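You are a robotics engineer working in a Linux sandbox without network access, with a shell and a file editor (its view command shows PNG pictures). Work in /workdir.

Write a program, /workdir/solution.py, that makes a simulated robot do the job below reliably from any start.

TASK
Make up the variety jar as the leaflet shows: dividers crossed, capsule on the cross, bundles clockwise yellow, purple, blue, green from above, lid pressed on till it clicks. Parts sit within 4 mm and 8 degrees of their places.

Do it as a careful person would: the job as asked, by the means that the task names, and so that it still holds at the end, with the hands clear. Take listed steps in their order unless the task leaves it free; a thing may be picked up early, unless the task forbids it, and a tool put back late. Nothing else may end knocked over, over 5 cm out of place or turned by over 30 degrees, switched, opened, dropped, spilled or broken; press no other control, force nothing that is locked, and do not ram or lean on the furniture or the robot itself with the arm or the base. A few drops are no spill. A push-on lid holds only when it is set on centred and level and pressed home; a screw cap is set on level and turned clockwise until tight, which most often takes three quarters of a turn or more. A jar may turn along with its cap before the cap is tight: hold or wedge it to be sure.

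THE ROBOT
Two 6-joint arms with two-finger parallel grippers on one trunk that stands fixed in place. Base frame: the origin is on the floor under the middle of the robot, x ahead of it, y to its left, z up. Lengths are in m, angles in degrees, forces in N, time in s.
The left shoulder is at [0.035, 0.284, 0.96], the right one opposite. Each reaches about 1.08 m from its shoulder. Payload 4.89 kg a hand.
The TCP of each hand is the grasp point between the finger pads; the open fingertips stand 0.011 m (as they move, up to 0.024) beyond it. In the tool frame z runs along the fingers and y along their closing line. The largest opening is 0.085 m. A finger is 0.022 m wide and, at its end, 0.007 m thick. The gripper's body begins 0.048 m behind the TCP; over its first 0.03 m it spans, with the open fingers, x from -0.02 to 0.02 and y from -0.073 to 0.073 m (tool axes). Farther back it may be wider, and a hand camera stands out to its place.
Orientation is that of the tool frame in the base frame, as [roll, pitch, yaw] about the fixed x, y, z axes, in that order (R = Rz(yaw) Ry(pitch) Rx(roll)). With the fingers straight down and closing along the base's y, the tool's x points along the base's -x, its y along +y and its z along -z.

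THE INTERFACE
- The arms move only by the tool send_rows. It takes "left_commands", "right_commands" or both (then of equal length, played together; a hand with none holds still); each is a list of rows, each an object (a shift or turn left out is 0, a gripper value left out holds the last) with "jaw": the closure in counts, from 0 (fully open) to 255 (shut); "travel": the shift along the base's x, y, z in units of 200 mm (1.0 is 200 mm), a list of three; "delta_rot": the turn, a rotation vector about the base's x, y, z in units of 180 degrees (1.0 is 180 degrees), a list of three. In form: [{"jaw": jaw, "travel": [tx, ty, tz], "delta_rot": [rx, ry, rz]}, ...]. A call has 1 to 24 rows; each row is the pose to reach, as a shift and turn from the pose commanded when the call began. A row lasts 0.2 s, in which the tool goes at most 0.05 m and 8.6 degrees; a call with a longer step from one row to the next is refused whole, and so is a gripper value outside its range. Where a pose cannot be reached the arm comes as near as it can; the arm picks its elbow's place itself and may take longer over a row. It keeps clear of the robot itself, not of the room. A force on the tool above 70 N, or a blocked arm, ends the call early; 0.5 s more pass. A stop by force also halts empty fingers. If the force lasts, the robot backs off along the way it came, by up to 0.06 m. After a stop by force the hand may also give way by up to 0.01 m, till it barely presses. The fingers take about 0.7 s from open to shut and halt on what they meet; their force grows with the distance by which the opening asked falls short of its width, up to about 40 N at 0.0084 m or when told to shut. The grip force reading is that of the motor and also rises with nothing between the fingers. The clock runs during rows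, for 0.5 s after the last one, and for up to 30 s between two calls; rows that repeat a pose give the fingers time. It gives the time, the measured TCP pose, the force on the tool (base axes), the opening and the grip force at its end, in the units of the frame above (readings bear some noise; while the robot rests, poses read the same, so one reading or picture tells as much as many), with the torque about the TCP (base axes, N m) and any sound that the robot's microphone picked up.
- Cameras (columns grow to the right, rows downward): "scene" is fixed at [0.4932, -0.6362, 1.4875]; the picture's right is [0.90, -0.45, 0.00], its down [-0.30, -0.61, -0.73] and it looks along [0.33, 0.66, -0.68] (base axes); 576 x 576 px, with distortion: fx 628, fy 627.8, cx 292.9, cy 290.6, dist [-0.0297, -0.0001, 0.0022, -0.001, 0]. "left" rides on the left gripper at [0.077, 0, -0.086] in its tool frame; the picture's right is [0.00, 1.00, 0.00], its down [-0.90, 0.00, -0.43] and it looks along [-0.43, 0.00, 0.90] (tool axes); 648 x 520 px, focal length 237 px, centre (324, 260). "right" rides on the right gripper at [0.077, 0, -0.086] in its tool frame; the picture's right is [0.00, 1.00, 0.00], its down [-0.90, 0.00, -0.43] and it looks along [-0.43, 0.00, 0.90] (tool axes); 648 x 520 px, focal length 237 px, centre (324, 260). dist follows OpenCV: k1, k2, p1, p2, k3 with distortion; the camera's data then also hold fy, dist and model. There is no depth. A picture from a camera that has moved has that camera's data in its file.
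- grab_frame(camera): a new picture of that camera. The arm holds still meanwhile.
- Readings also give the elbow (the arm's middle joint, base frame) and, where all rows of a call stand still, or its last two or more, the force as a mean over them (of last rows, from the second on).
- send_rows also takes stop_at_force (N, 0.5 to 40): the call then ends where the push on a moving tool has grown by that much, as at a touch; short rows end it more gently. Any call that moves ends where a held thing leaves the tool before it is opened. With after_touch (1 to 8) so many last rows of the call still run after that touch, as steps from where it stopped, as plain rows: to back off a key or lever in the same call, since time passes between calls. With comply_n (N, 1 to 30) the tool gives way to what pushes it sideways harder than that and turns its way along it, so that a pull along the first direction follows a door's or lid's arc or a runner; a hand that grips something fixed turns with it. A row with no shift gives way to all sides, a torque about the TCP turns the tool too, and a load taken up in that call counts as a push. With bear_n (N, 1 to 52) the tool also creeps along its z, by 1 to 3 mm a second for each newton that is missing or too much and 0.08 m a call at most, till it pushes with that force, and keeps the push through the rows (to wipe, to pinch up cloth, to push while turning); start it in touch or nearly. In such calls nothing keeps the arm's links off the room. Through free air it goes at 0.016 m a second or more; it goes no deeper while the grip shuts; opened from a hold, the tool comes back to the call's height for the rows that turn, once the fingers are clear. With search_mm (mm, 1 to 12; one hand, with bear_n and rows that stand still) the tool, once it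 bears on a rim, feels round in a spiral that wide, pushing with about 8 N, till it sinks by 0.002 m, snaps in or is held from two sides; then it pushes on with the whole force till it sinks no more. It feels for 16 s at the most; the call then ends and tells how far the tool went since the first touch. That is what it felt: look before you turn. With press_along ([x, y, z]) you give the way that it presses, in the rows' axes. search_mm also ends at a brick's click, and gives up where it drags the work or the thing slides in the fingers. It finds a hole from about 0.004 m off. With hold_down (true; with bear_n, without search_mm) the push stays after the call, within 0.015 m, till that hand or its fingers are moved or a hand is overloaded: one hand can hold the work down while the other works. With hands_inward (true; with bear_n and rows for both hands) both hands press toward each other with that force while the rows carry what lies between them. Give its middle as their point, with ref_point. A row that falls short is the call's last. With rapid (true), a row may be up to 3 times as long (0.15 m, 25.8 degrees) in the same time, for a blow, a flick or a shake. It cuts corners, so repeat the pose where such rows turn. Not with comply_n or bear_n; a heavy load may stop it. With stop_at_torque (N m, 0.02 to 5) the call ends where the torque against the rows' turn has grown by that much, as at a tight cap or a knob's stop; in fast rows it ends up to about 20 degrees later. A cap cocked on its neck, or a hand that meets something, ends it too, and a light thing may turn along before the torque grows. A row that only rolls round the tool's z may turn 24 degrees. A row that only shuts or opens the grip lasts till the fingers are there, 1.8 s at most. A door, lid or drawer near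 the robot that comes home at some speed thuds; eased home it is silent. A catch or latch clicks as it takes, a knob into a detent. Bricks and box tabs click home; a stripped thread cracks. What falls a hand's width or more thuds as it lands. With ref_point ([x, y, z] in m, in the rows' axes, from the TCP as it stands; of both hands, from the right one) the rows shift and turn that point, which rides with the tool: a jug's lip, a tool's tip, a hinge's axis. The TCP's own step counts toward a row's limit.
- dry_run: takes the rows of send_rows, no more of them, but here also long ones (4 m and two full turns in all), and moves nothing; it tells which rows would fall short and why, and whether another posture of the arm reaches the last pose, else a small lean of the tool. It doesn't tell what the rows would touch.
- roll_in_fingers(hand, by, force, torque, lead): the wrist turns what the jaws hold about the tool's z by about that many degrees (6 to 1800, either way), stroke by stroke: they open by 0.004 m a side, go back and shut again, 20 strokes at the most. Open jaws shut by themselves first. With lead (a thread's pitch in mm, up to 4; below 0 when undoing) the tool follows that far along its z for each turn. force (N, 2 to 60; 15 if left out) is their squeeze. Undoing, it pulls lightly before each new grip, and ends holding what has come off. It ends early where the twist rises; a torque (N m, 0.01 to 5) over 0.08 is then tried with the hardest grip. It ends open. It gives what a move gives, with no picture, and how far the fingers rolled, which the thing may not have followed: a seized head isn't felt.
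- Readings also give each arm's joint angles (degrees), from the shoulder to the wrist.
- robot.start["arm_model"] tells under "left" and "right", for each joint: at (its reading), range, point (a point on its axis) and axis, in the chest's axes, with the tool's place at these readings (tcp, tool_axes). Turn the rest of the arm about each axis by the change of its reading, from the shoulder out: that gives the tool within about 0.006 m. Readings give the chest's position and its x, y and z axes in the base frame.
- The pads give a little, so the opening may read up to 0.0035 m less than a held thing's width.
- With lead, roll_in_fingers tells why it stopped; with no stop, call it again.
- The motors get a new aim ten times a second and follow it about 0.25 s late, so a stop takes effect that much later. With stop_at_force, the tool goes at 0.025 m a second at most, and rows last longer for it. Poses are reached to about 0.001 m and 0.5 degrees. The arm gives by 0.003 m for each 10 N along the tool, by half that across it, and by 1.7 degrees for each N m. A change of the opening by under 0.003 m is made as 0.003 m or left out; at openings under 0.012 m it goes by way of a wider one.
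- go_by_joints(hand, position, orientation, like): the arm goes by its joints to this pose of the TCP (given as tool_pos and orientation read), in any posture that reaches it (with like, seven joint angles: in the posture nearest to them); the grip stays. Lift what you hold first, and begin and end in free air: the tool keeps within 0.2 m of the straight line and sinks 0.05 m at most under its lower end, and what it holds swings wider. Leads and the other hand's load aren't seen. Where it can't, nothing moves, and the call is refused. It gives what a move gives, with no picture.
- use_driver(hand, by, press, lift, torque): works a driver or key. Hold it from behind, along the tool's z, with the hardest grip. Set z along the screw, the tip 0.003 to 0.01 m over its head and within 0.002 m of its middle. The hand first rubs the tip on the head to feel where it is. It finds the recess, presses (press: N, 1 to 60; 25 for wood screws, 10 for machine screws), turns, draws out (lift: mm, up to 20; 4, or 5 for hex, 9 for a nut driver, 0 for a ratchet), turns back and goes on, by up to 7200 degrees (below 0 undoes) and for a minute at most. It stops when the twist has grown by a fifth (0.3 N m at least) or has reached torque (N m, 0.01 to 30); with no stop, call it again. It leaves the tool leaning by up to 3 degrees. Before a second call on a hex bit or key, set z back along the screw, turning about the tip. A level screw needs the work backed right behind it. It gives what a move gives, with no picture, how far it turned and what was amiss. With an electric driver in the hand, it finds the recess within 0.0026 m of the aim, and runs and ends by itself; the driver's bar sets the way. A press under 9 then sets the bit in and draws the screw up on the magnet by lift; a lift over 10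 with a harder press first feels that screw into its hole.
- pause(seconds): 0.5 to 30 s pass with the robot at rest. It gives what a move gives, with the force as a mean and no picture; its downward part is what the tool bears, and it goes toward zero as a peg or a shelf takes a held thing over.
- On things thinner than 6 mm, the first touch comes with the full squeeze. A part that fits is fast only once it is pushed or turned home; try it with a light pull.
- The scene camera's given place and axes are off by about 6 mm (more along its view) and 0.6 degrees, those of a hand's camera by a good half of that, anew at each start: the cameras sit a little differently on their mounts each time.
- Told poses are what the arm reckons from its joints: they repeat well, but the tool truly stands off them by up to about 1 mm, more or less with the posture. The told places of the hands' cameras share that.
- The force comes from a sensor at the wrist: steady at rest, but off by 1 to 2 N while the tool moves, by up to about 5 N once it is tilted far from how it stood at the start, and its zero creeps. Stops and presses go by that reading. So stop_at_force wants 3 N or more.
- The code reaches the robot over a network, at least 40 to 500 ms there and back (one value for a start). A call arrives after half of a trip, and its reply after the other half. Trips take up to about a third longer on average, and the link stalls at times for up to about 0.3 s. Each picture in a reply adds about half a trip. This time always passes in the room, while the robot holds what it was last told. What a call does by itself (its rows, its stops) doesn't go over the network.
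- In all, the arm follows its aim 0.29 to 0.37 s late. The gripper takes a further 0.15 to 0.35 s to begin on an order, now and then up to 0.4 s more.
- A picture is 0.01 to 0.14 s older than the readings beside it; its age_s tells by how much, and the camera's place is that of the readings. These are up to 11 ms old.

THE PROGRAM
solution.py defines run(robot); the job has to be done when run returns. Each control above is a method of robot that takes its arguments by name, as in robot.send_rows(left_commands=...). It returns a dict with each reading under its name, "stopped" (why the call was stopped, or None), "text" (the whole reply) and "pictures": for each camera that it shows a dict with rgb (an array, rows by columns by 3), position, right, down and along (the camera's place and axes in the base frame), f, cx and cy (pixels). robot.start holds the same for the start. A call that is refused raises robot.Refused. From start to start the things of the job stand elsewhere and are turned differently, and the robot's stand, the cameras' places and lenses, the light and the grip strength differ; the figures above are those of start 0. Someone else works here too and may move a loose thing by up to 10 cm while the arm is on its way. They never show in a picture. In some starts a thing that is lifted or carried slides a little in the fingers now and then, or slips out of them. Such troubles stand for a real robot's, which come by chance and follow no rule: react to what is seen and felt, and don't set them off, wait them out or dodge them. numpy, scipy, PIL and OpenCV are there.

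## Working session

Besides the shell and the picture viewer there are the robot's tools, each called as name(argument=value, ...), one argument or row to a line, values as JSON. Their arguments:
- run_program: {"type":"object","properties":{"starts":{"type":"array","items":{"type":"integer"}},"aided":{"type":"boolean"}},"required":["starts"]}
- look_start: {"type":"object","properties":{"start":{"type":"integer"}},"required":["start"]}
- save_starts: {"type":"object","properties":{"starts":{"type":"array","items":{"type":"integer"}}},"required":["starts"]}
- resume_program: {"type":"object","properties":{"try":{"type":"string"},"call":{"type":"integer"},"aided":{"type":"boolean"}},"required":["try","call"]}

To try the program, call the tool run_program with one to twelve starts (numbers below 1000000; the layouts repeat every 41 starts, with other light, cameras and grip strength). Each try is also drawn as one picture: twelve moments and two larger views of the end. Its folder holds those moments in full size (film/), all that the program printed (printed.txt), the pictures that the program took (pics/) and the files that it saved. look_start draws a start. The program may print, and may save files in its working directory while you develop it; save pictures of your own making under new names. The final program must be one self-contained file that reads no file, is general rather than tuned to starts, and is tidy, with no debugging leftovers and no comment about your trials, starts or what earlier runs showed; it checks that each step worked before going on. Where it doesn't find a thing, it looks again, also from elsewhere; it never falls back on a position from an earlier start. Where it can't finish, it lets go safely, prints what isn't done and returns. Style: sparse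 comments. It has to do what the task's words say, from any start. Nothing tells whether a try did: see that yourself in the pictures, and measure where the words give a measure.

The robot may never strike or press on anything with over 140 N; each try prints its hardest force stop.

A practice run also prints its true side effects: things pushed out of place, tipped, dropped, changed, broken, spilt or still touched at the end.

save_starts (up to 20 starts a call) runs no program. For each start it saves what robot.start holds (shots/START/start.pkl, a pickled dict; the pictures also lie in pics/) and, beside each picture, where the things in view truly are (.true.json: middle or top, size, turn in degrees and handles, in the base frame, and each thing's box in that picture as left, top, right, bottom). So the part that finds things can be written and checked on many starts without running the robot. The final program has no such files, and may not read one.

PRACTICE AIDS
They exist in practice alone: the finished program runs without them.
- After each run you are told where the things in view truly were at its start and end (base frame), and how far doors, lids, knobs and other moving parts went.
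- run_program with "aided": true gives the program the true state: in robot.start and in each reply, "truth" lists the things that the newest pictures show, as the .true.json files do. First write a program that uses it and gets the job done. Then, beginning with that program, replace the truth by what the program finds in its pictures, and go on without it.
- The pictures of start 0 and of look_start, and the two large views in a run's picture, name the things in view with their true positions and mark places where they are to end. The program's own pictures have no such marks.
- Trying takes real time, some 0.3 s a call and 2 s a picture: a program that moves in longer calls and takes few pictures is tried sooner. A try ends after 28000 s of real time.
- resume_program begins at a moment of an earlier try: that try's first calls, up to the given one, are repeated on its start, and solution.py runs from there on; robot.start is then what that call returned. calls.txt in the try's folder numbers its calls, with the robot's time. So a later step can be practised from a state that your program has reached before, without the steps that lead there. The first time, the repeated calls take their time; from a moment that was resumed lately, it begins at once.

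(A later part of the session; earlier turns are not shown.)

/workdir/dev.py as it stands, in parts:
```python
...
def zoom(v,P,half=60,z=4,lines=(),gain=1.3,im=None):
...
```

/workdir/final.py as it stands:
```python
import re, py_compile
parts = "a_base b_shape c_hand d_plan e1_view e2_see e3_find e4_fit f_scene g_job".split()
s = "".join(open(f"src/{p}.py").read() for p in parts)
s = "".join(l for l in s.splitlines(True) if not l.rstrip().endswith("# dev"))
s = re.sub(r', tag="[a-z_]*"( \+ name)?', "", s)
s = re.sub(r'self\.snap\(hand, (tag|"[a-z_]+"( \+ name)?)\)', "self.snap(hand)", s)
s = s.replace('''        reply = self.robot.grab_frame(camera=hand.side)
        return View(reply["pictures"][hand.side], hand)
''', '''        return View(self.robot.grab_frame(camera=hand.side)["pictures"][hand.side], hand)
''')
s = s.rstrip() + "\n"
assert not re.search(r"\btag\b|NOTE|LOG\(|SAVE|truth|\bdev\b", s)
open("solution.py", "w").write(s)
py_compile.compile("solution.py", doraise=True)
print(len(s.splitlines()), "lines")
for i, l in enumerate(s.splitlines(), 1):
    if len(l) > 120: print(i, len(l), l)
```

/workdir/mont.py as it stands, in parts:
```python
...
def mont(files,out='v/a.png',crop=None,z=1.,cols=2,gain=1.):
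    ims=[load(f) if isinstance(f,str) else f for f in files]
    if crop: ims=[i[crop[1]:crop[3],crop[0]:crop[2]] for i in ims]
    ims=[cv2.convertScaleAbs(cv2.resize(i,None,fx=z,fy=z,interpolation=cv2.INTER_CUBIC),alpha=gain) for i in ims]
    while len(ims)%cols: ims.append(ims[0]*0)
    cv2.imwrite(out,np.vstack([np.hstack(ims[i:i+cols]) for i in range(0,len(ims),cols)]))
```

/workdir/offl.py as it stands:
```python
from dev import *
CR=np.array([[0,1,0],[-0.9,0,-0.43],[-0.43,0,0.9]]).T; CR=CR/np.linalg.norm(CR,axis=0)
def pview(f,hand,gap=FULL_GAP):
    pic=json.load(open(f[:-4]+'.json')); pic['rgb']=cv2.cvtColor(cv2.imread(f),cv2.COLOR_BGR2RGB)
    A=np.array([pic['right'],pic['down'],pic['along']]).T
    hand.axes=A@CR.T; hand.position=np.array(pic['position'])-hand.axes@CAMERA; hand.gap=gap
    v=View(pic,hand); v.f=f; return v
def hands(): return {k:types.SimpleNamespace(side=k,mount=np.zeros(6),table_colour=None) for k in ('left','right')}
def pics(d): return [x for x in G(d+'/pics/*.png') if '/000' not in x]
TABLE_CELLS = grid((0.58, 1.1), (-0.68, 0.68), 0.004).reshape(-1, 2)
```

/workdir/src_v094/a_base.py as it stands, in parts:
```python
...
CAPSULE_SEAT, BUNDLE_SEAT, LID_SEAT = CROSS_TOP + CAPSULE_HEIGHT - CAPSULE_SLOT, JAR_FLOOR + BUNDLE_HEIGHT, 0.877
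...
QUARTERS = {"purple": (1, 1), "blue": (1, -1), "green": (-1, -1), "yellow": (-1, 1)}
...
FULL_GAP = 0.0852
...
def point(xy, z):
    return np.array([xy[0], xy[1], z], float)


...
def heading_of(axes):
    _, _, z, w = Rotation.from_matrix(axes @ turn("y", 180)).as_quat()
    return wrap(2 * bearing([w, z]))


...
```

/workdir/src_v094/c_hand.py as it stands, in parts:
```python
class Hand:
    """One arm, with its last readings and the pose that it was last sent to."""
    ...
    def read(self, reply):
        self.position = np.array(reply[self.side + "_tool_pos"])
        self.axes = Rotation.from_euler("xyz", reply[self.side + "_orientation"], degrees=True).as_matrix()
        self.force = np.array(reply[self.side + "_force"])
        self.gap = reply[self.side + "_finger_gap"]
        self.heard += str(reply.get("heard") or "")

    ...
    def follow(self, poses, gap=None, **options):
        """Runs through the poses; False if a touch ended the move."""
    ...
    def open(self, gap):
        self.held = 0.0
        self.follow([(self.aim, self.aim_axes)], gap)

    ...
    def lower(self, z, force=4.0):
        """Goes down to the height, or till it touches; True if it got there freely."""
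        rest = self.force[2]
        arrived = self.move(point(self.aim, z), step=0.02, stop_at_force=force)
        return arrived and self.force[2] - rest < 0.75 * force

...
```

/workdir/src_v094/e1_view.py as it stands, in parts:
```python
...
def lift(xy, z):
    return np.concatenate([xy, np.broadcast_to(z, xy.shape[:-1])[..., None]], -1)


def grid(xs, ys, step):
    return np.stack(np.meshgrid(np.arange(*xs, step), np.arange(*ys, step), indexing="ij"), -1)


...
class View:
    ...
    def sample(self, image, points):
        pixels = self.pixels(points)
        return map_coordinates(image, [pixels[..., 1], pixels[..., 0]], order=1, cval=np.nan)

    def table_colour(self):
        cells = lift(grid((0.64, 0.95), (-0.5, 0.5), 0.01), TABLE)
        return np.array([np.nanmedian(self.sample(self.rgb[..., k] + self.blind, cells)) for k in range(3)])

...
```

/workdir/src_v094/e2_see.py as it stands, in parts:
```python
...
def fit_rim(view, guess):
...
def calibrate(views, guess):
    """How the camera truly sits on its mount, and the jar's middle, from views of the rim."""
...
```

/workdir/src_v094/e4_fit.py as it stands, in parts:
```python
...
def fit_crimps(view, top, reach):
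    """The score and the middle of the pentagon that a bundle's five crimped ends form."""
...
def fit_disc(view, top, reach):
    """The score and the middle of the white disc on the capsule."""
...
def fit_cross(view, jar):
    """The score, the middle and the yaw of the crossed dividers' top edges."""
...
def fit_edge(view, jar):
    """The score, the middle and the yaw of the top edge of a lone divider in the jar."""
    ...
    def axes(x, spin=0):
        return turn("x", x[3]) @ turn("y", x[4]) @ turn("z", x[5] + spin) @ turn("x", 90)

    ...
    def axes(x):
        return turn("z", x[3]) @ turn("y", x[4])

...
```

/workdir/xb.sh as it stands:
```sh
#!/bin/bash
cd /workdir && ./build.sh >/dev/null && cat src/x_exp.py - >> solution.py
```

run_program(
  starts=[217,218,219,220,221,222,223,224,225,226,227,228],
)

```text
start 217: the program ran to its end; ended at 543 s after 253 calls; force stops 0; side effects: none; picture: runs/094_start217/film.png
truly, at the start (base frame, m): slotted divider middle [0.8, 0.306, 0.798], turned -109.0 degrees; slotted divider middle [0.857, 0.287, 0.798], turned -109.0 degrees; drying capsule middle [0.625, -0.041, 0.752], turned 65.0 degrees; small bundle middle [0.931, -0.342, 0.799], turned -102.0 degrees; small bundle middle [0.837, -0.257, 0.799], turned -90.0 degrees; small bundle middle [0.841, -0.347, 0.799], turned -78.0 degrees; small bundle middle [0.927, -0.252, 0.799], turned -66.0 degrees; knobbed copper lid middle [0.871, 0.468, 0.757], turned 141.0 degrees; variety jar middle [0.775, 0.03, 0.817], turned -90.0 degrees
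truly, at the end (base frame, m): slotted divider middle [0.776, 0.03, 0.8], turned -90.0 degrees; slotted divider middle [0.776, 0.03, 0.8], turned 179.0 degrees; small bundle middle [0.755, 0.052, 0.805], turned -102.0 degrees; small bundle middle [0.754, 0.008, 0.805], turned -90.0 degrees; small bundle middle [0.799, 0.008, 0.805], turned -80.0 degrees; small bundle middle [0.799, 0.052, 0.805], turned -21.0 degrees; knobbed copper lid middle [0.776, 0.03, 0.894], turned 141.0 degrees
slot-down divider: it slipped out of the fingers

start 218: the program ran to its end; ended at 492 s after 236 calls; force stops 0; side effects: none; picture: runs/094_start218/film.png
truly, at the start (base frame, m): slotted divider middle [0.652, 0.091, 0.798], turned -83.0 degrees; slotted divider middle [0.711, 0.098, 0.798], turned -83.0 degrees; drying capsule middle [0.904, -0.182, 0.752], turned -94.0 degrees; small bundle middle [0.83, -0.452, 0.799], turned -99.0 degrees; small bundle middle [0.732, -0.372, 0.799], turned -87.0 degrees; small bundle middle [0.741, -0.461, 0.799], turned -75.0 degrees; small bundle middle [0.821, -0.363, 0.799], turned -63.0 degrees; knobbed copper lid middle [0.944, 0.347, 0.757], turned -96.0 degrees; divider stand middle [0.681, 0.094, 0.755], turned -83.0 degrees; variety jar middle [0.775, -0.07, 0.817], turned -90.0 degrees; bundle tray middle [0.781, -0.412, 0.748], turned -84.0 degrees
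truly, at the end (base frame, m): slotted divider middle [0.777, -0.069, 0.8], turned 89.0 degrees; slotted divider middle [0.777, -0.069, 0.8], turned -1.0 degrees; small bundle middle [0.756, -0.046, 0.805], turned -103.0 degrees; small bundle middle [0.754, -0.092, 0.805], turned -87.0 degrees; small bundle middle [0.798, -0.091, 0.805], turned -81.0 degrees; knobbed copper lid middle [0.777, -0.07, 0.894], turned -96.0 degrees

start 219: the program ran to its end; ended at 498 s after 238 calls; force stops 0; side effects: none; picture: runs/094_start219/film.png
truly, at the start (base frame, m): slotted divider middle [0.825, 0.218, 0.798], turned -114.0 degrees; slotted divider middle [0.88, 0.194, 0.798], turned -114.0 degrees; drying capsule middle [0.735, 0.057, 0.752], turned 149.0 degrees; small bundle middle [0.796, -0.379, 0.799], turned -119.0 degrees; small bundle middle [0.731, -0.27, 0.799], turned -107.0 degrees; small bundle middle [0.709, -0.357, 0.799], turned -95.0 degrees; small bundle middle [0.818, -0.292, 0.799], turned -83.0 degrees; knobbed copper lid middle [0.804, 0.395, 0.757], turned -125.0 degrees; bundle tray middle [0.764, -0.325, 0.748], turned -104.0 degrees; divider stand middle [0.852, 0.206, 0.755], turned -114.0 degrees; variety jar middle [0.825, -0.02, 0.817], turned -90.0 degrees
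truly, at the end (base frame, m): slotted divider middle [0.826, -0.02, 0.8], turned -90.0 degrees; slotted divider middle [0.826, -0.02, 0.8], turned 180.0 degrees; small bundle middle [0.804, 0.003, 0.805], turned -129.0 degrees; small bundle middle [0.803, -0.042, 0.805], turned -98.0 degrees; small bundle middle [0.848, -0.043, 0.805], turned -84.0 degrees; knobbed copper lid middle [0.826, -0.02, 0.894], turned -125.0 degrees

start 220: the program ran to its end; ended at 580 s after 233 calls; force stops 0; side effects: none; picture: runs/094_start220/film.png
truly, at the start (base frame, m): slotted divider middle [0.861, 0.347, 0.798], turned -107.0 degrees; slotted divider middle [0.918, 0.33, 0.798], turned -107.0 degrees; drying capsule middle [0.79, 0.291, 0.752], turned -118.0 degrees; small bundle middle [0.859, -0.254, 0.799], turned -108.0 degrees; small bundle middle [0.773, -0.159, 0.799], turned -96.0 degrees; small bundle middle [0.769, -0.249, 0.799], turned -84.0 degrees; small bundle middle [0.863, -0.164, 0.799], turned -72.0 degrees; knobbed copper lid middle [0.827, 0.658, 0.757], turned 15.0 degrees; divider stand middle [0.889, 0.339, 0.755], turned -107.0 degrees; bundle tray middle [0.816, -0.207, 0.748], turned -93.0 degrees; variety jar middle [0.775, 0.13, 0.817], turned -90.0 degrees
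truly, at the end (base frame, m): slotted divider middle [0.776, 0.128, 0.8], turned -92.0 degrees; slotted divider middle [0.776, 0.129, 0.8], turned 177.0 degrees; drying capsule middle [0.776, 0.128, 0.854], turned -93.0 degrees; small bundle middle [0.755, 0.152, 0.805], turned -75.0 degrees; small bundle middle [0.752, 0.107, 0.805], turned -69.0 degrees; small bundle middle [0.797, 0.105, 0.805], turned -62.0 degrees; knobbed copper lid middle [0.776, 0.129, 0.894], turned 15.0 degrees

start 221: the program ran to its end; ended at 524 s after 246 calls; force stops 0; side effects: none; picture: runs/094_start221/film.png
truly, at the start (base frame, m): slotted divider middle [0.719, 0.214, 0.798], turned -68.0 degrees; slotted divider middle [0.775, 0.236, 0.798], turned -68.0 degrees; drying capsule middle [0.711, 0.066, 0.752], turned 142.0 degrees; small bundle middle [0.829, -0.332, 0.799], turned -102.0 degrees; small bundle middle [0.735, -0.247, 0.799], turned -90.0 degrees; small bundle middle [0.739, -0.337, 0.799], turned -78.0 degrees; small bundle middle [0.825, -0.243, 0.799], turned -66.0 degrees; knobbed copper lid middle [0.775, 0.549, 0.757], turned -171.0 degrees; divider stand middle [0.747, 0.225, 0.755], turned -68.0 degrees; bundle tray middle [0.782, -0.29, 0.748], turned -87.0 degrees; variety jar middle [0.825, 0.08, 0.817], turned -90.0 degrees
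truly, at the end (base frame, m): slotted divider middle [0.825, 0.079, 0.8], turned 90.0 degrees; slotted divider middle [0.825, 0.079, 0.8], turned 1.0 degrees; small bundle middle [0.802, 0.1, 0.805], turned -87.0 degrees; small bundle middle [0.803, 0.058, 0.805], turned -90.0 degrees; small bundle middle [0.846, 0.059, 0.805], turned -50.0 degrees; knobbed copper lid middle [0.825, 0.08, 0.894], turned -171.0 degrees

start 222: the program ran to its end; ended at 534 s after 235 calls; force stops 0; side effects: none; picture: runs/094_start222/film.png
truly, at the start (base frame, m): slotted divider middle [0.778, 0.075, 0.798], turned -92.0 degrees; slotted divider middle [0.837, 0.073, 0.798], turned -92.0 degrees; drying capsule middle [0.787, 0.348, 0.752], turned -66.0 degrees; small bundle middle [0.842, -0.439, 0.799], turned -102.0 degrees; small bundle middle [0.748, -0.354, 0.799], turned -90.0 degrees; small bundle middle [0.752, -0.444, 0.799], turned -78.0 degrees; small bundle middle [0.838, -0.349, 0.799], turned -66.0 degrees; knobbed copper lid middle [0.674, 0.243, 0.757], turned 177.0 degrees; bundle tray middle [0.795, -0.396, 0.748], turned -87.0 degrees
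truly, at the end (base frame, m): slotted divider middle [0.775, -0.07, 0.8], turned -91.0 degrees; slotted divider middle [0.775, -0.07, 0.8], turned 179.0 degrees; small bundle middle [0.754, -0.047, 0.805], turned -99.0 degrees; small bundle middle [0.753, -0.091, 0.805], turned -90.0 degrees; small bundle middle [0.799, -0.092, 0.805], turned -79.0 degrees; knobbed copper lid middle [0.775, -0.07, 0.894], turned 177.0 degrees

start 223: the program ran to its end; ended at 780 s after 345 calls; force stops 0; side effects: none; picture: runs/094_start223/film.png
truly, at the start (base frame, m): slotted divider middle [0.832, 0.222, 0.798], turned -52.0 degrees; slotted divider middle [0.879, 0.258, 0.798], turned -52.0 degrees; drying capsule middle [0.689, 0.141, 0.752], turned 50.0 degrees; small bundle middle [0.869, -0.319, 0.799], turned -105.0 degrees; small bundle middle [0.778, -0.23, 0.799], turned -93.0 degrees; small bundle middle [0.779, -0.32, 0.799], turned -81.0 degrees; small bundle middle [0.868, -0.229, 0.799], turned -69.0 degrees; knobbed copper lid middle [0.903, 0.538, 0.757], turned -112.0 degrees; bundle tray middle [0.824, -0.275, 0.748], turned -90.0 degrees; variety jar middle [0.825, 0.08, 0.817], turned -90.0 degrees
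truly, at the end (base frame, m): slotted divider middle [0.826, 0.079, 0.8], turned 91.0 degrees; slotted divider middle [0.826, 0.079, 0.8], turned 0.0 degrees; small bundle middle [0.803, 0.101, 0.805], turned -83.0 degrees; small bundle middle [0.804, 0.058, 0.805], turned -94.0 degrees; small bundle middle [0.848, 0.055, 0.805], turned -46.0 degrees; knobbed copper lid middle [0.827, 0.079, 0.894], turned -112.0 degrees
slot-down divider: the slots do not mesh

start 224: the program ran to its end; ended at 619 s after 251 calls; force stops 0; side effects: none; picture: runs/094_start224/film.png
truly, at the start (base frame, m): slotted divider middle [0.832, 0.372, 0.798], turned -111.0 degrees; slotted divider middle [0.888, 0.351, 0.798], turned -111.0 degrees; drying capsule middle [0.914, 0.074, 0.752], turned 32.0 degrees; small bundle middle [0.935, -0.319, 0.799], turned -73.0 degrees; small bundle middle [0.811, -0.291, 0.799], turned -61.0 degrees; small bundle middle [0.859, -0.367, 0.799], turned -49.0 degrees; small bundle middle [0.887, -0.243, 0.799], turned -37.0 degrees; knobbed copper lid middle [0.694, 0.284, 0.757], turned 155.0 degrees; variety jar middle [0.825, 0.08, 0.817], turned -90.0 degrees; divider stand middle [0.86, 0.361, 0.755], turned -111.0 degrees
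truly, at the end (base frame, m): slotted divider middle [0.827, 0.08, 0.8], turned -90.0 degrees; slotted divider middle [0.827, 0.08, 0.8], turned -180.0 degrees; small bundle middle [0.804, 0.103, 0.805], turned -60.0 degrees; small bundle middle [0.805, 0.056, 0.805], turned -55.0 degrees; small bundle middle [0.849, 0.059, 0.805], turned -21.0 degrees; small bundle middle [0.849, 0.1, 0.805], turned -1.0 degrees; knobbed copper lid middle [0.826, 0.08, 0.894], turned 155.0 degrees

start 225: the program ran to its end; ended at 525 s after 258 calls; force stops 0; side effects: none; picture: runs/094_start225/film.png
truly, at the start (base frame, m): slotted divider middle [0.692, 0.345, 0.798], turned -69.0 degrees; slotted divider middle [0.747, 0.367, 0.798], turned -69.0 degrees; drying capsule middle [0.783, -0.043, 0.752], turned -61.0 degrees; small bundle middle [0.88, -0.238, 0.799], turned -67.0 degrees; small bundle middle [0.753, -0.223, 0.799], turned -55.0 degrees; small bundle middle [0.809, -0.293, 0.799], turned -43.0 degrees; small bundle middle [0.824, -0.167, 0.799], turned -31.0 degrees; knobbed copper lid middle [0.881, 0.478, 0.757], turned -116.0 degrees; bundle tray middle [0.817, -0.23, 0.748], turned -52.0 degrees; divider stand middle [0.719, 0.356, 0.755], turned -69.0 degrees; variety jar middle [0.775, 0.08, 0.817], turned -90.0 degrees
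truly, at the end (base frame, m): slotted divider middle [0.775, 0.082, 0.8], turned 90.0 degrees; slotted divider middle [0.774, 0.082, 0.8], turned 1.0 degrees; small bundle middle [0.753, 0.103, 0.805], turned -36.0 degrees; small bundle middle [0.754, 0.06, 0.805], turned -60.0 degrees; small bundle middle [0.798, 0.059, 0.805], turned -41.0 degrees; small bundle middle [0.797, 0.105, 0.805], turned -34.0 degrees; knobbed copper lid middle [0.775, 0.081, 0.894], turned -116.0 degrees
slot-up divider: it slipped out of the fingers

start 226: the program ran to its end; ended at 574 s after 246 calls; force stops 0; side effects: none; picture: runs/094_start226/film.png
truly, at the start (base frame, m): slotted divider middle [0.733, 0.323, 0.798], turned -118.0 degrees; slotted divider middle [0.786, 0.295, 0.798], turned -118.0 degrees; drying capsule middle [0.951, 0.11, 0.752], turned 59.0 degrees; small bundle middle [0.88, -0.321, 0.799], turned -96.0 degrees; small bundle middle [0.778, -0.246, 0.799], turned -84.0 degrees; small bundle middle [0.791, -0.335, 0.799], turned -72.0 degrees; small bundle middle [0.867, -0.232, 0.799], turned -60.0 degrees; knobbed copper lid middle [0.899, 0.578, 0.757], turned 137.0 degrees; divider stand middle [0.759, 0.309, 0.755], turned -118.0 degrees; variety jar middle [0.825, 0.08, 0.817], turned -90.0 degrees
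truly, at the end (base frame, m): slotted divider middle [0.826, 0.081, 0.8], turned -91.0 degrees; slotted divider middle [0.826, 0.081, 0.8], turned -180.0 degrees; small bundle middle [0.804, 0.104, 0.805], turned -90.0 degrees; small bundle middle [0.803, 0.058, 0.805], turned -81.0 degrees; small bundle middle [0.848, 0.061, 0.805], turned -54.0 degrees; knobbed copper lid middle [0.826, 0.08, 0.894], turned 137.0 degrees

start 227: the program ran to its end; ended at 543 s after 254 calls; force stops 0; side effects: none; picture: runs/094_start227/film.png
truly, at the start (base frame, m): slotted divider middle [0.785, 0.274, 0.798], turned -105.0 degrees; slotted divider middle [0.843, 0.259, 0.798], turned -105.0 degrees; drying capsule middle [0.972, 0.146, 0.752], turned 91.0 degrees; small bundle middle [0.906, -0.418, 0.799], turned -89.0 degrees; small bundle middle [0.795, -0.356, 0.799], turned -77.0 degrees; small bundle middle [0.82, -0.443, 0.799], turned -65.0 degrees; small bundle middle [0.881, -0.331, 0.799], turned -53.0 degrees; knobbed copper lid middle [0.87, 0.465, 0.757], turned 159.0 degrees
truly, at the end (base frame, m): slotted divider middle [0.825, -0.02, 0.8], turned -88.0 degrees; slotted divider middle [0.825, -0.02, 0.8], turned -178.0 degrees; small bundle middle [0.801, 0.002, 0.805], turned -89.0 degrees; small bundle middle [0.803, -0.043, 0.805], turned -81.0 degrees; small bundle middle [0.848, -0.041, 0.805], turned -39.0 degrees; small bundle middle [0.845, 0.005, 0.805], turned -44.0 degrees; knobbed copper lid middle [0.825, -0.02, 0.894], turned 159.0 degrees
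capsule: it has moved

start 228: the program ran to its end; ended at 812 s after 347 calls; force stops 0; side effects: none; picture: runs/094_start228/film.png
truly, at the start (base frame, m): slotted divider middle [0.784, 0.393, 0.798], turned -99.0 degrees; slotted divider middle [0.843, 0.384, 0.798], turned -99.0 degrees; drying capsule middle [0.788, -0.005, 0.752], turned -43.0 degrees; small bundle middle [0.907, -0.326, 0.799], turned -115.0 degrees; small bundle middle [0.834, -0.222, 0.799], turned -103.0 degrees; small bundle middle [0.818, -0.31, 0.799], turned -91.0 degrees; small bundle middle [0.923, -0.237, 0.799], turned -79.0 degrees; knobbed copper lid middle [0.663, 0.377, 0.757], turned 14.0 degrees; divider stand middle [0.813, 0.388, 0.755], turned -99.0 degrees; bundle tray middle [0.87, -0.274, 0.748], turned -100.0 degrees; variety jar middle [0.775, 0.08, 0.817], turned -90.0 degrees
truly, at the end (base frame, m): slotted divider middle [0.778, 0.079, 0.8], turned -90.0 degrees; slotted divider middle [0.778, 0.079, 0.8], turned -179.0 degrees; small bundle middle [0.755, 0.102, 0.805], turned -87.0 degrees; small bundle middle [0.756, 0.057, 0.805], turned -99.0 degrees; small bundle middle [0.801, 0.058, 0.805], turned -91.0 degrees; knobbed copper lid middle [0.777, 0.08, 0.894], turned 14.0 degrees
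slot-down divider: the slots do not mesh
```

```bash
cd /workdir && cat > lastin.py <<'E'
from offl import *
import sys,re
def NOTE(*a): pass
ims=[]
for d in sorted(glob.glob(f'runs/{sys.argv[1]}_start*')):
    H=hands(); P=pics(d[5:])
    for s,h in H.items():
        mine=[f for f in P if s in f]
        h.table_colour=np.mean([pview(f,h).table_colour() for f in mine[:2]],0)
    # the jar: the calibration's first view looks down from 2 cm before it
    cal={s:[pview(f,H[s]) for f in P if s in f][2:7] for s in H}
    guess=cal['right'][3].eye[:2]+[.02,0]
    for s in H:
        r=calibrate(cal[s],guess)
        if r: H[s].mount,jar=r
    for f in P[::-1][1:]:
        v=pview(f,H['left' if 'left' in f else 'right'])
        if np.linalg.norm(v.eye[:2]-jar)<.06 and abs(v.eye[2]-1.04)<.01 and (j:=fit_rim(v,jar)) is not None: break
    s,m,y=fit_cross(v,j); ds,dm=fit_disc(v,point(m,CAPSULE_SEAT),.003)
    errs=[1000*np.linalg.norm(fit_crimps(v,point(j+.022*np.array(q),BUNDLE_SEAT),.007)[1]-j-.022*np.array(q)) for q in QUARTERS.values()]
    print(d[-3:],'cross %.1f mm %.0f deg'%(1000*np.linalg.norm(m-j),y),'capsule %.1f'%(1000*np.linalg.norm(dm-j)),'bundles',np.round(errs,1))
    cells=j+grid((.06,-.06),(.06,-.06),-.0005)
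    im=np.dstack([np.nan_to_num(v.sample(v.rgb[...,k],lift(cells,.858))) for k in (2,1,0)])
    im=cv2.convertScaleAbs(im,alpha=130/im.mean()*.8); cv2.putText(im,d[-3:],(2,16),0,.5,(255,255,255)); ims.append(im[:240,:240])
mont(ims,cols=6)
E
python3 lastin.py 094
```

```text
217 cross 0.4 mm 0 deg capsule 0.4 bundles [1.8 1.2 0.3 0.6]
218 cross 1.3 mm -1 deg capsule 1.8 bundles [1.1 0.9 0.9 2. ]
219 cross 0.3 mm 0 deg capsule 0.3 bundles [1.3 0.9 1.3 0.3]
220 cross 1.1 mm -2 deg capsule 0.9 bundles [1.9 2.5 1.8 1.3]
221 cross 1.2 mm 1 deg capsule 1.4 bundles [1.3 0.9 0.  2.3]
222 cross 0.3 mm -1 deg capsule 0.3 bundles [1.6 1.2 0.7 1.2]
223 cross 7.1 mm -3 deg capsule 4.1 bundles [6.9 9.8 9.8 9.8]
224 cross 3.4 mm -14 deg capsule 3.9 bundles [6.9 9.8 9.8 9.8]
225 cross 0.4 mm 0 deg capsule 0.6 bundles [0.9 0.4 0.  0.6]Traceback (most recent call last):
  File "/workdir/lastin.py", line 19, in <module>
    s,m,y=fit_cross(v,j); ds,dm=fit_disc(v,point(m,CAPSULE_SEAT),.003)
          ~~~~~~~~~^^^^^
  File "<string>", line 144, in fit_cross
  File "<string>", line 61, in point
TypeError: 'NoneType' object is not subscriptable
```

View /workdir/v/a.png

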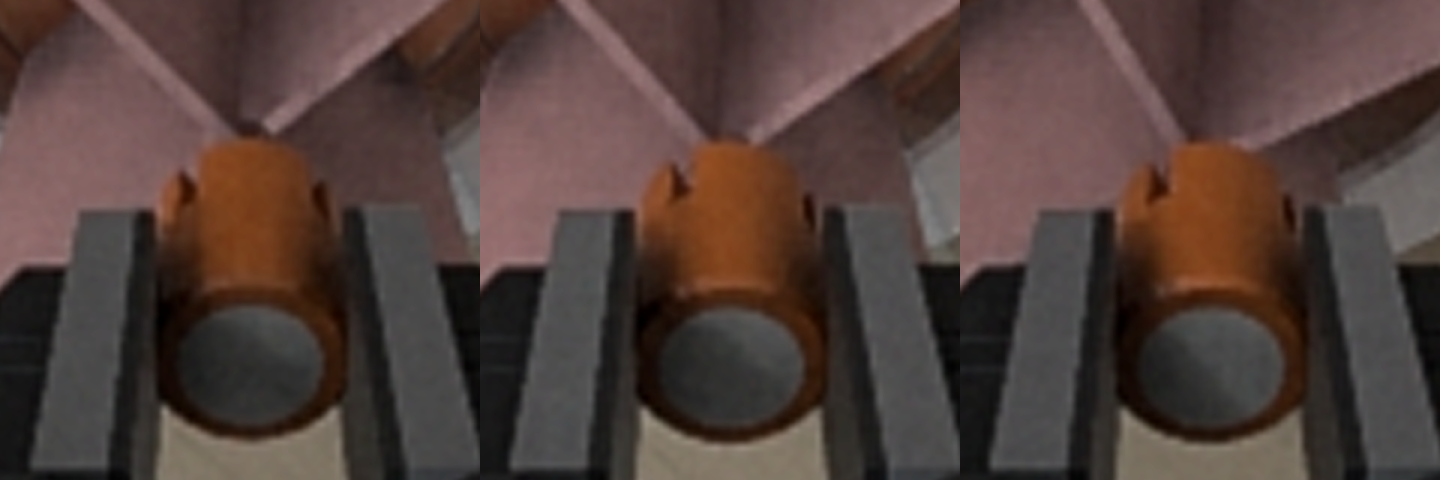

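```bash
cd /workdir && python3 - <<'E'
s=open('lastin.py').read()
s=s.replace("guess=cal['right'][3].eye[:2]+[.02,0]","jar=guess=np.array(J[ims.__len__()])/1000")
s=s.replace("ims=[]","ims=[]; J=eval(sys.argv[2])")
s=s.replace("np.linalg.norm(v.eye[:2]-jar)<.06 and abs(v.eye[2]-1.04)<.01 and","'right' in f and np.linalg.norm(v.eye[:2]-jar)<.1 and abs(v.eye[2]-1.04)<.005 and")
open('lastin.py','w').write(s)
E
python3 lastin.py 094 "[(775,30),(775,-70),(825,-20),(775,130),(825,80),(775,-70),(825,80),(825,80),(775,80),(825,80),(825,-20),(775,80)]"
```

```text
Traceback (most recent call last):
  File "/workdir/lastin.py", line 19, in <module>
    s,m,y=fit_cross(v,j); ds,dm=fit_disc(v,point(m,CAPSULE_SEAT),.003)
                      ^
NameError: name 'j' is not defined. Did you mean: 'J'?
```

View /workdir/v/a.png

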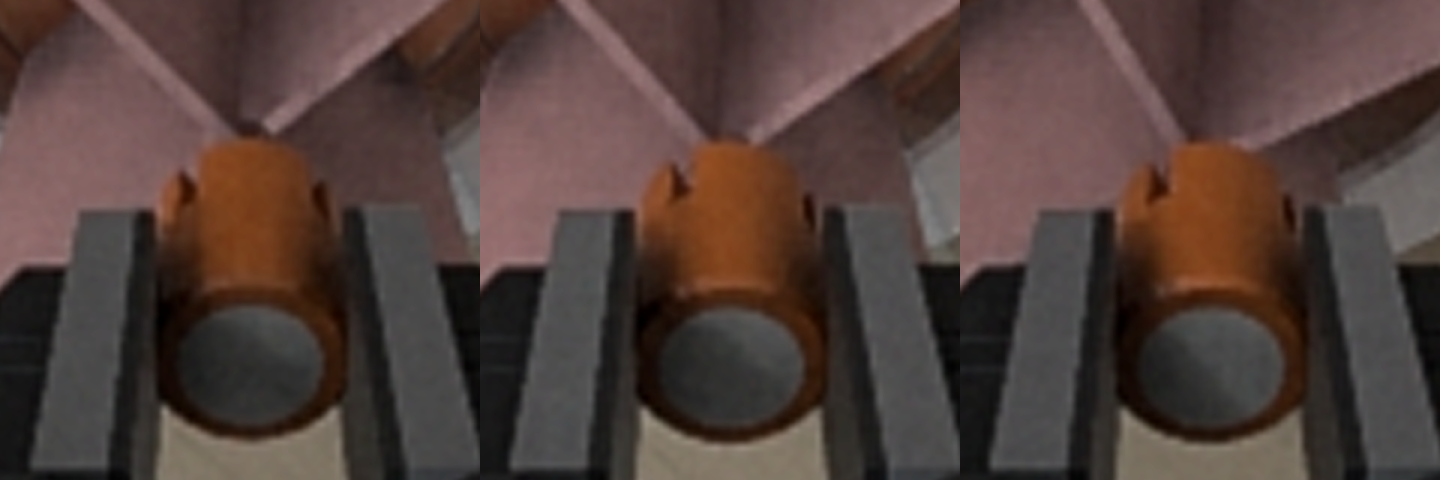

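```bash
cd /workdir && sed -i 's/abs(v.eye\[2\]-1.04)<.005/abs(v.eye[2]-1.04)<.012/' lastin.py && rm v/a.png && python3 lastin.py 094 "[(775,30),(775,-70),(825,-20),(775,130),(825,80),(775,-70),(825,80),(825,80),(775,80),(825,80),(825,-20),(775,80)]"
```

```text
217 cross 0.4 mm 0 deg capsule 0.4 bundles [2.1 1.2 0.  0.9]
218 cross 1.3 mm -1 deg capsule 1.8 bundles [1.5 1.2 0.6 2. ]
219 cross 0.4 mm 0 deg capsule 0.4 bundles [1.2 0.9 1.1 0.6]
220 cross 1.1 mm -3 deg capsule 1.0 bundles [1.5 3.  2.2 1.1]
221 cross 1.2 mm 1 deg capsule 1.4 bundles [1.6 0.9 0.  2.3]
222 cross 0.0 mm -1 deg capsule 0.3 bundles [2.  1.2 0.7 1.2]
223 cross 1.1 mm 0 deg capsule 1.0 bundles [0.3 2.2 0.9 1.3]
224 cross 1.8 mm 0 deg capsule 1.8 bundles [1.9 0.8 2.8 0.9]
225 cross 0.4 mm 0 deg capsule 0.6 bundles [1.2 0.7 0.3 0.7]
226 cross 1.2 mm 0 deg capsule 1.0 bundles [0.8 1.8 0.8 1.5]
227 cross 0.6 mm 2 deg capsule 0.6 bundles [2.4 0.9 1.2 1.8]
228 cross 1.2 mm 1 deg capsule 1.2 bundles [0.7 1.5 1.3 0.3]
```

View /workdir/v/a.png

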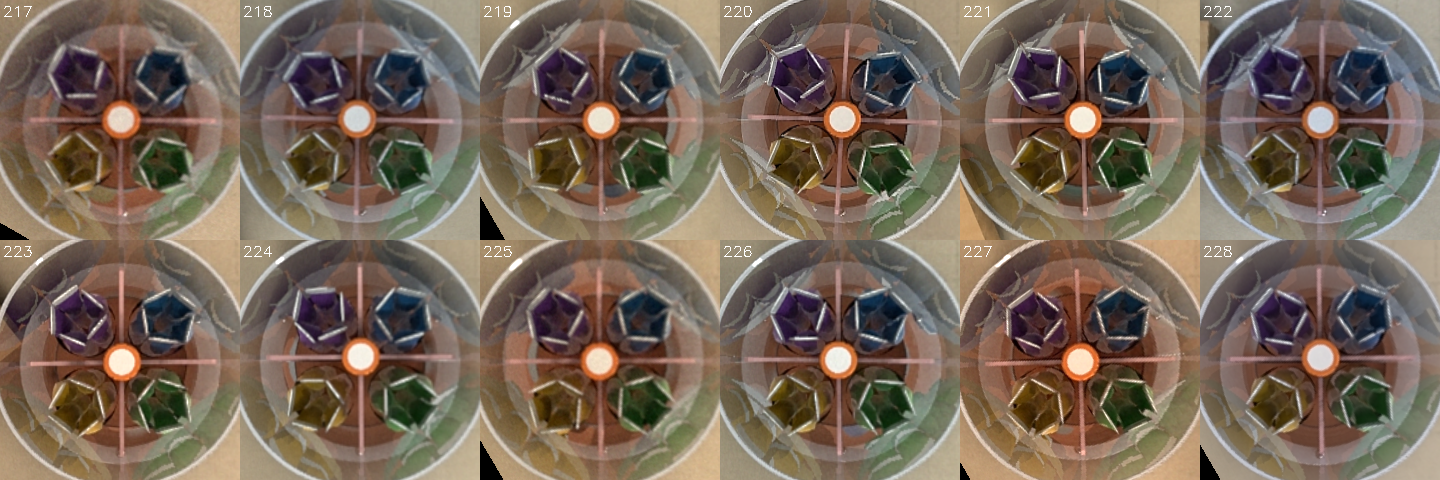

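```bash
cd /workdir && grep -ho "mesh [0-9]*;" runs/08[0-8]_*/printed.txt runs/09*/printed.txt | sort -k2 -n | uniq -c | tr '\n' ' '; echo; grep -l "do not mesh" runs/0[6-9]*/printed.txt | tr '\n' ' '; echo; for s in 223 228; do grep -n grab_frame runs/094_start$s/calls.txt | awk '{printf "%s ", $1}' | sed 's/[0-9]*://g' | cut -c1-140; ls runs/094_start$s/pics/*.png | sed 's/.*\///;s/.png//;s/_left/L/;s/_right/R/' | tr '\n' ' ' | cut -c1-220; echo; done
```

```text
     10 mesh 3;      26 mesh 4;       8 mesh 5;       3 mesh 6;       1 mesh 7;       1 mesh 12; 
runs/086_start160/printed.txt runs/094_start223/printed.txt runs/094_start228/printed.txt 
3 5 8 10 12 14 16 18 20 23 25 27 29 31 33 35 37 39 42 44 47 58 60 63 65 68 145 147 149 152 154 157 175 177 179 182 184 187 192 198 201 204 2
000L 000R 000_scene 004L 006L 010R 013R 016R 018R 021R 023R 026R 030L 033L 035L 038L 040L 043L 045L 048L 050L 054L 057L 060L 075L 078L 082L 084L 087L 176L 178L 181L 184L 186L 189L 209L 211L 213L 217L 219L 222L 228L 234L 

3 5 8 10 12 14 16 18 20 23 25 27 29 31 33 35 37 40 42 45 55 57 60 62 65 142 144 146 149 151 154 174 176 180 182 185 187 190 199 201 204 206 
000L 000R 000_scene 003L 006L 010R 013R 016R 018R 021R 023R 026R 030L 033L 035L 038L 040L 043L 046L 048L 052L 055L 058L 072L 075L 079L 081L 084L 174L 176L 178L 182L 184L 187L 209L 211L 216R 218R 222R 224R 227R 237L 239L 
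```

```bash
cd /workdir && cat > t8.py <<'E'
from offl import *
def NOTE(*a): pass
ims=[]
for s,jar,ns in ((223,(.825,.08),('075','087','176','189')),(228,(.775,.08),('072','084','174','187'))):
    H=hands(); h=H['left']; P=[f for f in pics(f'094_start{s}') if 'left' in f]
    h.table_colour=np.mean([pview(f,h).table_colour() for f in P[:2]],0)
    h.mount,jar=calibrate([pview(f,h) for f in P[2:7]],np.array(jar))
    for k,n in enumerate(ns):
        v=pview(f'runs/094_start{s}/pics/{n}_left.png',h,FULL_GAP if k%2==0 else .002)
        if k%2==0:
            j=fit_rim(v,jar); sc,m,y=fit_edge(v,j); print(s,n,j*1000,'%.2f'%sc,(m-j)*1000,y)
            ims.append(zoom(v,point(j,.85),85,2))
        else:
            print('   tool',v.tool*1000,v.tool_axes[:,2],heading_of(v.tool_axes)); ims.append(zoom(v,v.tool+.03*v.tool_axes[:,2],85,2))
mont(ims,cols=4)
E
python3 t8.py; sed -n '76,100p' runs/094_start228/calls.txt | awk '{printf "%s ", $2}'
```

```text
223 075 [824.97  79.1 ] 0.36 [-15.   -0.5] 90
   tool [869.69 249.79 848.78] [-0.01 -0.   -1.  ] -52.53360896345035
223 176 [826.    78.35] 0.34 [-15.  -1.] 90
   tool [866.25 245.95 849.16] [-0.01 -0.   -1.  ] -52.20675224667639
228 072 [775.32  79.82] 0.38 [-15.  -1.] 90
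   tool [834.71 385.82 847.73] [ 0.01 -0.   -1.  ] 81.6556744957739
228 174 [777.64  79.8 ] 0.37 [-15.  -1.] 92
   tool [839.77 384.39 848.81] [ 0. -0. -1.] 81.83702010949082
180.4 182.8 184.1 186.5 187.9 190.3 191.6 194.0 195.4 197.8 199.2 201.6 202.9 205.3 206.7 209.1 210.4 212.8 214.2 216.6 217.9 220.3 221.7 224.1 225.4 
```

View /workdir/v/a.png

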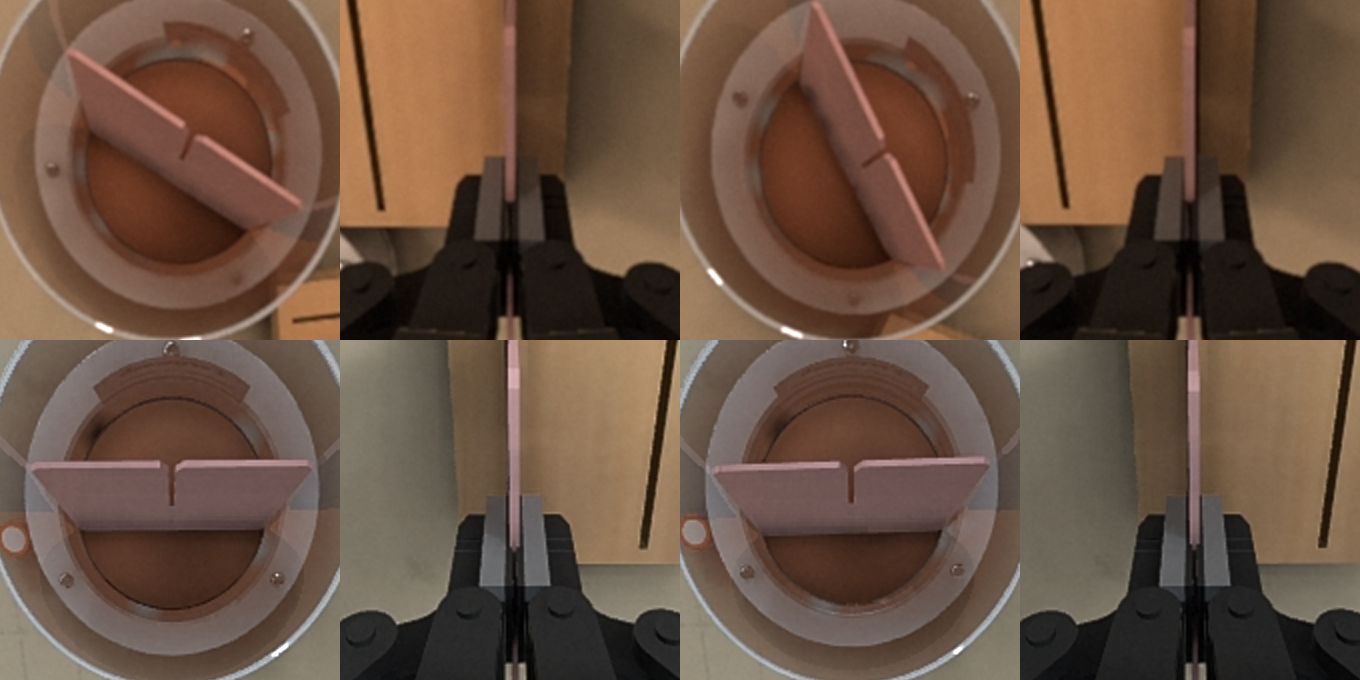

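```bash
cd /workdir && ./xb.sh <<'E'
def run(robot):
    h = Hand(robot, "left")
    def show(tag):
        T = {tuple(t["centre"]) + (t["name"],): t for cam in ("left", "scene") for t in robot.grab_frame(camera=cam)["truth"] if "slotted" in t["name"] or "variety" in t["name"]}
        print(tag, np.round(h.position * 1000, 1), np.round(h.axes[:, 2], 3), "%.1f" % heading_of(h.axes), h.force, [(t["name"][:4], np.round(np.array(t["centre"]) * 1000).astype(int).tolist(), t["tilt"], t["yaw"]) for t in T.values()])
    show("stall")
    h.lower(h.position[2] - 0.05, 3); show("low")
    h.lower(h.position[2] - 0.05, 6); show("low6")
E
```

```text
(no output)
```

resume_program(
  try="094_start228",
  call=100,
  aided=true,
)

```text
start 228: the program ran to its end; ended at 232 s after 8 calls; force stops 0; side effects: gj card1 is still touched; picture: runs/095_start228/film.png
truly, at the start (base frame, m): slotted divider middle [0.784, 0.393, 0.798], turned -99.0 degrees; slotted divider middle [0.843, 0.384, 0.798], turned -99.0 degrees; drying capsule middle [0.788, -0.005, 0.752], turned -43.0 degrees; small bundle middle [0.907, -0.326, 0.799], turned -115.0 degrees; small bundle middle [0.834, -0.222, 0.799], turned -103.0 degrees; small bundle middle [0.818, -0.31, 0.799], turned -91.0 degrees; small bundle middle [0.923, -0.237, 0.799], turned -79.0 degrees; knobbed copper lid middle [0.663, 0.377, 0.757], turned 14.0 degrees; divider stand middle [0.813, 0.388, 0.755], turned -99.0 degrees; bundle tray middle [0.87, -0.274, 0.748], turned -100.0 degrees; variety jar middle [0.775, 0.08, 0.817], turned -90.0 degrees
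truly, at the end (base frame, m): slotted divider middle [0.778, 0.08, 0.801], turned -90.0 degrees; slotted divider middle [0.78, 0.079, 0.843], turned -180.0 degrees; drying capsule middle [0.788, -0.005, 0.752], turned -43.0 degrees; small bundle middle [0.907, -0.326, 0.799], turned -115.0 degrees; small bundle middle [0.834, -0.222, 0.799], turned -103.0 degrees; small bundle middle [0.818, -0.31, 0.799], turned -91.0 degrees; small bundle middle [0.923, -0.237, 0.799], turned -79.0 degrees; knobbed copper lid middle [0.663, 0.377, 0.757], turned 14.0 degrees; variety jar middle [0.778, 0.08, 0.818], turned -90.0 degrees; leaflet middle [1.053, 0.077, 0.873], turned -86.0 degrees; divider stand middle [0.808, 0.389, 0.755], turned -98.0 degrees; bundle tray middle [0.87, -0.274, 0.748], turned -100.0 degrees
stall [778.4  79.6 888.4] [ 0.002 -0.003 -1.   ] 0.1 [-0.8  0.5  0.8] [('slot', [777, 80, 800], 11, -90.0), ('slot', [780, 79, 843], 177, -180.0), ('vari', [778, 80, 818], 1, -90.0)]
low [778.6  79.6 888.4] [ 0.002 -0.003 -1.   ] 0.1 [-1.2  0.1  0.9] [('slot', [778, 80, 800], 11, -90.0), ('slot', [780, 79, 843], 177, -180.0), ('vari', [778, 80, 818], 1, -90.0)]
low6 [778.7  79.6 888.4] [ 0.002 -0.003 -1.   ] 0.1 [-1.4  0.3  1.4] [('slot', [778, 80, 801], 10, -90.0), ('slot', [780, 79, 843], 177, -180.0), ('vari', [778, 80, 818], 1, -90.0)]
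```

resume_program(
  try="094_start223",
  call=103,
  aided=true,
)

```text
start 223: the program ran to its end; ended at 226 s after 8 calls; force stops 0; side effects: gj card1 is still touched; picture: runs/096_start223/film.png
truly, at the start (base frame, m): slotted divider middle [0.832, 0.222, 0.798], turned -52.0 degrees; slotted divider middle [0.879, 0.258, 0.798], turned -52.0 degrees; drying capsule middle [0.689, 0.141, 0.752], turned 50.0 degrees; small bundle middle [0.869, -0.319, 0.799], turned -105.0 degrees; small bundle middle [0.778, -0.23, 0.799], turned -93.0 degrees; small bundle middle [0.779, -0.32, 0.799], turned -81.0 degrees; small bundle middle [0.868, -0.229, 0.799], turned -69.0 degrees; knobbed copper lid middle [0.903, 0.538, 0.757], turned -112.0 degrees; bundle tray middle [0.824, -0.275, 0.748], turned -90.0 degrees; variety jar middle [0.825, 0.08, 0.817], turned -90.0 degrees
truly, at the end (base frame, m): slotted divider middle [0.827, 0.079, 0.8], turned 91.0 degrees; slotted divider middle [0.827, 0.079, 0.84], turned 0.0 degrees; drying capsule middle [0.689, 0.141, 0.752], turned 50.0 degrees; small bundle middle [0.869, -0.319, 0.799], turned -105.0 degrees; small bundle middle [0.778, -0.23, 0.799], turned -93.0 degrees; small bundle middle [0.779, -0.32, 0.799], turned -81.0 degrees; small bundle middle [0.868, -0.229, 0.799], turned -69.0 degrees; knobbed copper lid middle [0.903, 0.538, 0.757], turned -112.0 degrees; variety jar middle [0.826, 0.079, 0.817], turned -89.0 degrees; divider stand middle [0.847, 0.233, 0.755], turned -52.0 degrees; leaflet middle [1.119, 0.062, 0.873], turned -100.0 degrees; bundle tray middle [0.824, -0.275, 0.748], turned -90.0 degrees
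stall [827.9  78.9 890.5] [ 0.003 -0.009 -1.   ] -0.2 [-0.6  0.2  1.2] [('slot', [827, 79, 800], 8, 91.0), ('slot', [827, 79, 840], 179, 0.0), ('vari', [826, 79, 817], 0, -89.0)]
low [827.8  78.9 890.3] [ 0.003 -0.009 -1.   ] -0.2 [-0.5  0.4  1.4] [('slot', [827, 79, 800], 8, 91.0), ('slot', [827, 79, 840], 179, 0.0), ('vari', [826, 79, 817], 0, -89.0)]
low6 [827.9  78.8 890.1] [ 0.003 -0.009 -1.   ] -0.2 [-0.8  0.6  1.9] [('slot', [827, 79, 800], 7, 91.0), ('slot', [827, 79, 840], 179, 0.0), ('vari', [826, 79, 817], 0, -89.0)]
```

```bash
cd /workdir && ./xb.sh <<'E'
def run(robot):
    h = Hand(robot, "left")
    def show(tag):
        T = {tuple(t["centre"]) + (t["name"],): t for cam in ("left",) for t in robot.grab_frame(camera=cam)["truth"] if "slotted" in t["name"] or "variety" in t["name"]}
        print(tag, np.round(h.force, 0), [(np.round(np.array(t["centre"]) * 1000).astype(int).tolist(), t["tilt"]) for t in T.values()])
    ahead, axes = np.array([.001, 0, 0]), h.axes
    goal = h.position - 3 * ahead
    for e in (1, 1, 1, 2, 2, 2, 3, 3, 3):
        z = h.position[2] + .0002
        h.follow([(point(goal + k * ahead, z), axes) for k in (1, -1, -3 - e, -3 - e)]); f = h.force[0]
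        h.follow([(point(goal + k * ahead, z), axes) for k in (-1, 1, 3)])
        h.lower(0.856, 3)
        print("e%d f%.0f z%.1f" % (e, f, h.position[2] * 1000), end="; ")
        if h.position[2] < .86: break
    show("end")
E
```

```text
(no output)
```

resume_program(
  try="094_start228",
  call=100,
  aided=true,
)

```text
start 228: the program ran to its end; ended at 269 s after 28 calls; force stops 0; side effects: gj card1 is still touched; picture: runs/097_start228/film.png
truly, at the start (base frame, m): slotted divider middle [0.784, 0.393, 0.798], turned -99.0 degrees; slotted divider middle [0.843, 0.384, 0.798], turned -99.0 degrees; drying capsule middle [0.788, -0.005, 0.752], turned -43.0 degrees; small bundle middle [0.907, -0.326, 0.799], turned -115.0 degrees; small bundle middle [0.834, -0.222, 0.799], turned -103.0 degrees; small bundle middle [0.818, -0.31, 0.799], turned -91.0 degrees; small bundle middle [0.923, -0.237, 0.799], turned -79.0 degrees; knobbed copper lid middle [0.663, 0.377, 0.757], turned 14.0 degrees; divider stand middle [0.813, 0.388, 0.755], turned -99.0 degrees; bundle tray middle [0.87, -0.274, 0.748], turned -100.0 degrees; variety jar middle [0.775, 0.08, 0.817], turned -90.0 degrees
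truly, at the end (base frame, m): slotted divider middle [0.777, 0.08, 0.8], turned -90.0 degrees; slotted divider middle [0.779, 0.079, 0.842], turned -180.0 degrees; drying capsule middle [0.788, -0.005, 0.752], turned -43.0 degrees; small bundle middle [0.907, -0.326, 0.799], turned -115.0 degrees; small bundle middle [0.834, -0.222, 0.799], turned -103.0 degrees; small bundle middle [0.818, -0.31, 0.799], turned -91.0 degrees; small bundle middle [0.923, -0.237, 0.799], turned -79.0 degrees; knobbed copper lid middle [0.663, 0.377, 0.757], turned 14.0 degrees; variety jar middle [0.778, 0.08, 0.818], turned -90.0 degrees; leaflet middle [1.053, 0.077, 0.873], turned -86.0 degrees; divider stand middle [0.808, 0.389, 0.755], turned -98.0 degrees; bundle tray middle [0.87, -0.274, 0.748], turned -100.0 degrees
e1 f-0 z888.8; e1 f-1 z888.6; e1 f-0 z888.7; e2 f1 z888.2; e2 f0 z888.5; e2 f1 z888.3; e3 f3 z888.2; e3 f2 z888.1; e3 f2 z888.3; end [-1.  0.  0.] [([777, 80, 800], 13), ([779, 79, 842], 177), ([778, 80, 818], 1)]
```

resume_program(
  try="094_start223",
  call=103,
  aided=true,
)

```text
start 223: the program ran to its end; ended at 264 s after 28 calls; force stops 0; side effects: gj card0 is still touched; gj card1 is still touched; picture: runs/098_start223/film.png
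truly, at the start (base frame, m): slotted divider middle [0.832, 0.222, 0.798], turned -52.0 degrees; slotted divider middle [0.879, 0.258, 0.798], turned -52.0 degrees; drying capsule middle [0.689, 0.141, 0.752], turned 50.0 degrees; small bundle middle [0.869, -0.319, 0.799], turned -105.0 degrees; small bundle middle [0.778, -0.23, 0.799], turned -93.0 degrees; small bundle middle [0.779, -0.32, 0.799], turned -81.0 degrees; small bundle middle [0.868, -0.229, 0.799], turned -69.0 degrees; knobbed copper lid middle [0.903, 0.538, 0.757], turned -112.0 degrees; bundle tray middle [0.824, -0.275, 0.748], turned -90.0 degrees; variety jar middle [0.825, 0.08, 0.817], turned -90.0 degrees
truly, at the end (base frame, m): slotted divider middle [0.828, 0.079, 0.8], turned 88.0 degrees; slotted divider middle [0.827, 0.079, 0.824], turned 0.0 degrees; drying capsule middle [0.689, 0.141, 0.752], turned 50.0 degrees; small bundle middle [0.869, -0.319, 0.799], turned -105.0 degrees; small bundle middle [0.778, -0.23, 0.799], turned -93.0 degrees; small bundle middle [0.779, -0.32, 0.799], turned -81.0 degrees; small bundle middle [0.868, -0.229, 0.799], turned -69.0 degrees; knobbed copper lid middle [0.903, 0.538, 0.757], turned -112.0 degrees; variety jar middle [0.826, 0.08, 0.817], turned -87.0 degrees; divider stand middle [0.847, 0.233, 0.755], turned -52.0 degrees; leaflet middle [1.119, 0.062, 0.873], turned -100.0 degrees; bundle tray middle [0.824, -0.275, 0.748], turned -90.0 degrees
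e1 f2 z889.0; e1 f2 z886.6; e1 f3 z874.2; e2 f4 z874.3; e2 f3 z874.4; e2 f4 z874.1; e3 f4 z874.1; e3 f5 z874.4; e3 f4 z874.4; end [0. 0. 1.] [([828, 79, 800], 1), ([827, 79, 824], 179), ([826, 80, 817], 0)]
```

```bash
cd /workdir && python3 final.py && cmp solution.py solution_v094.py && echo same
```

```text
1601 lines
same
```

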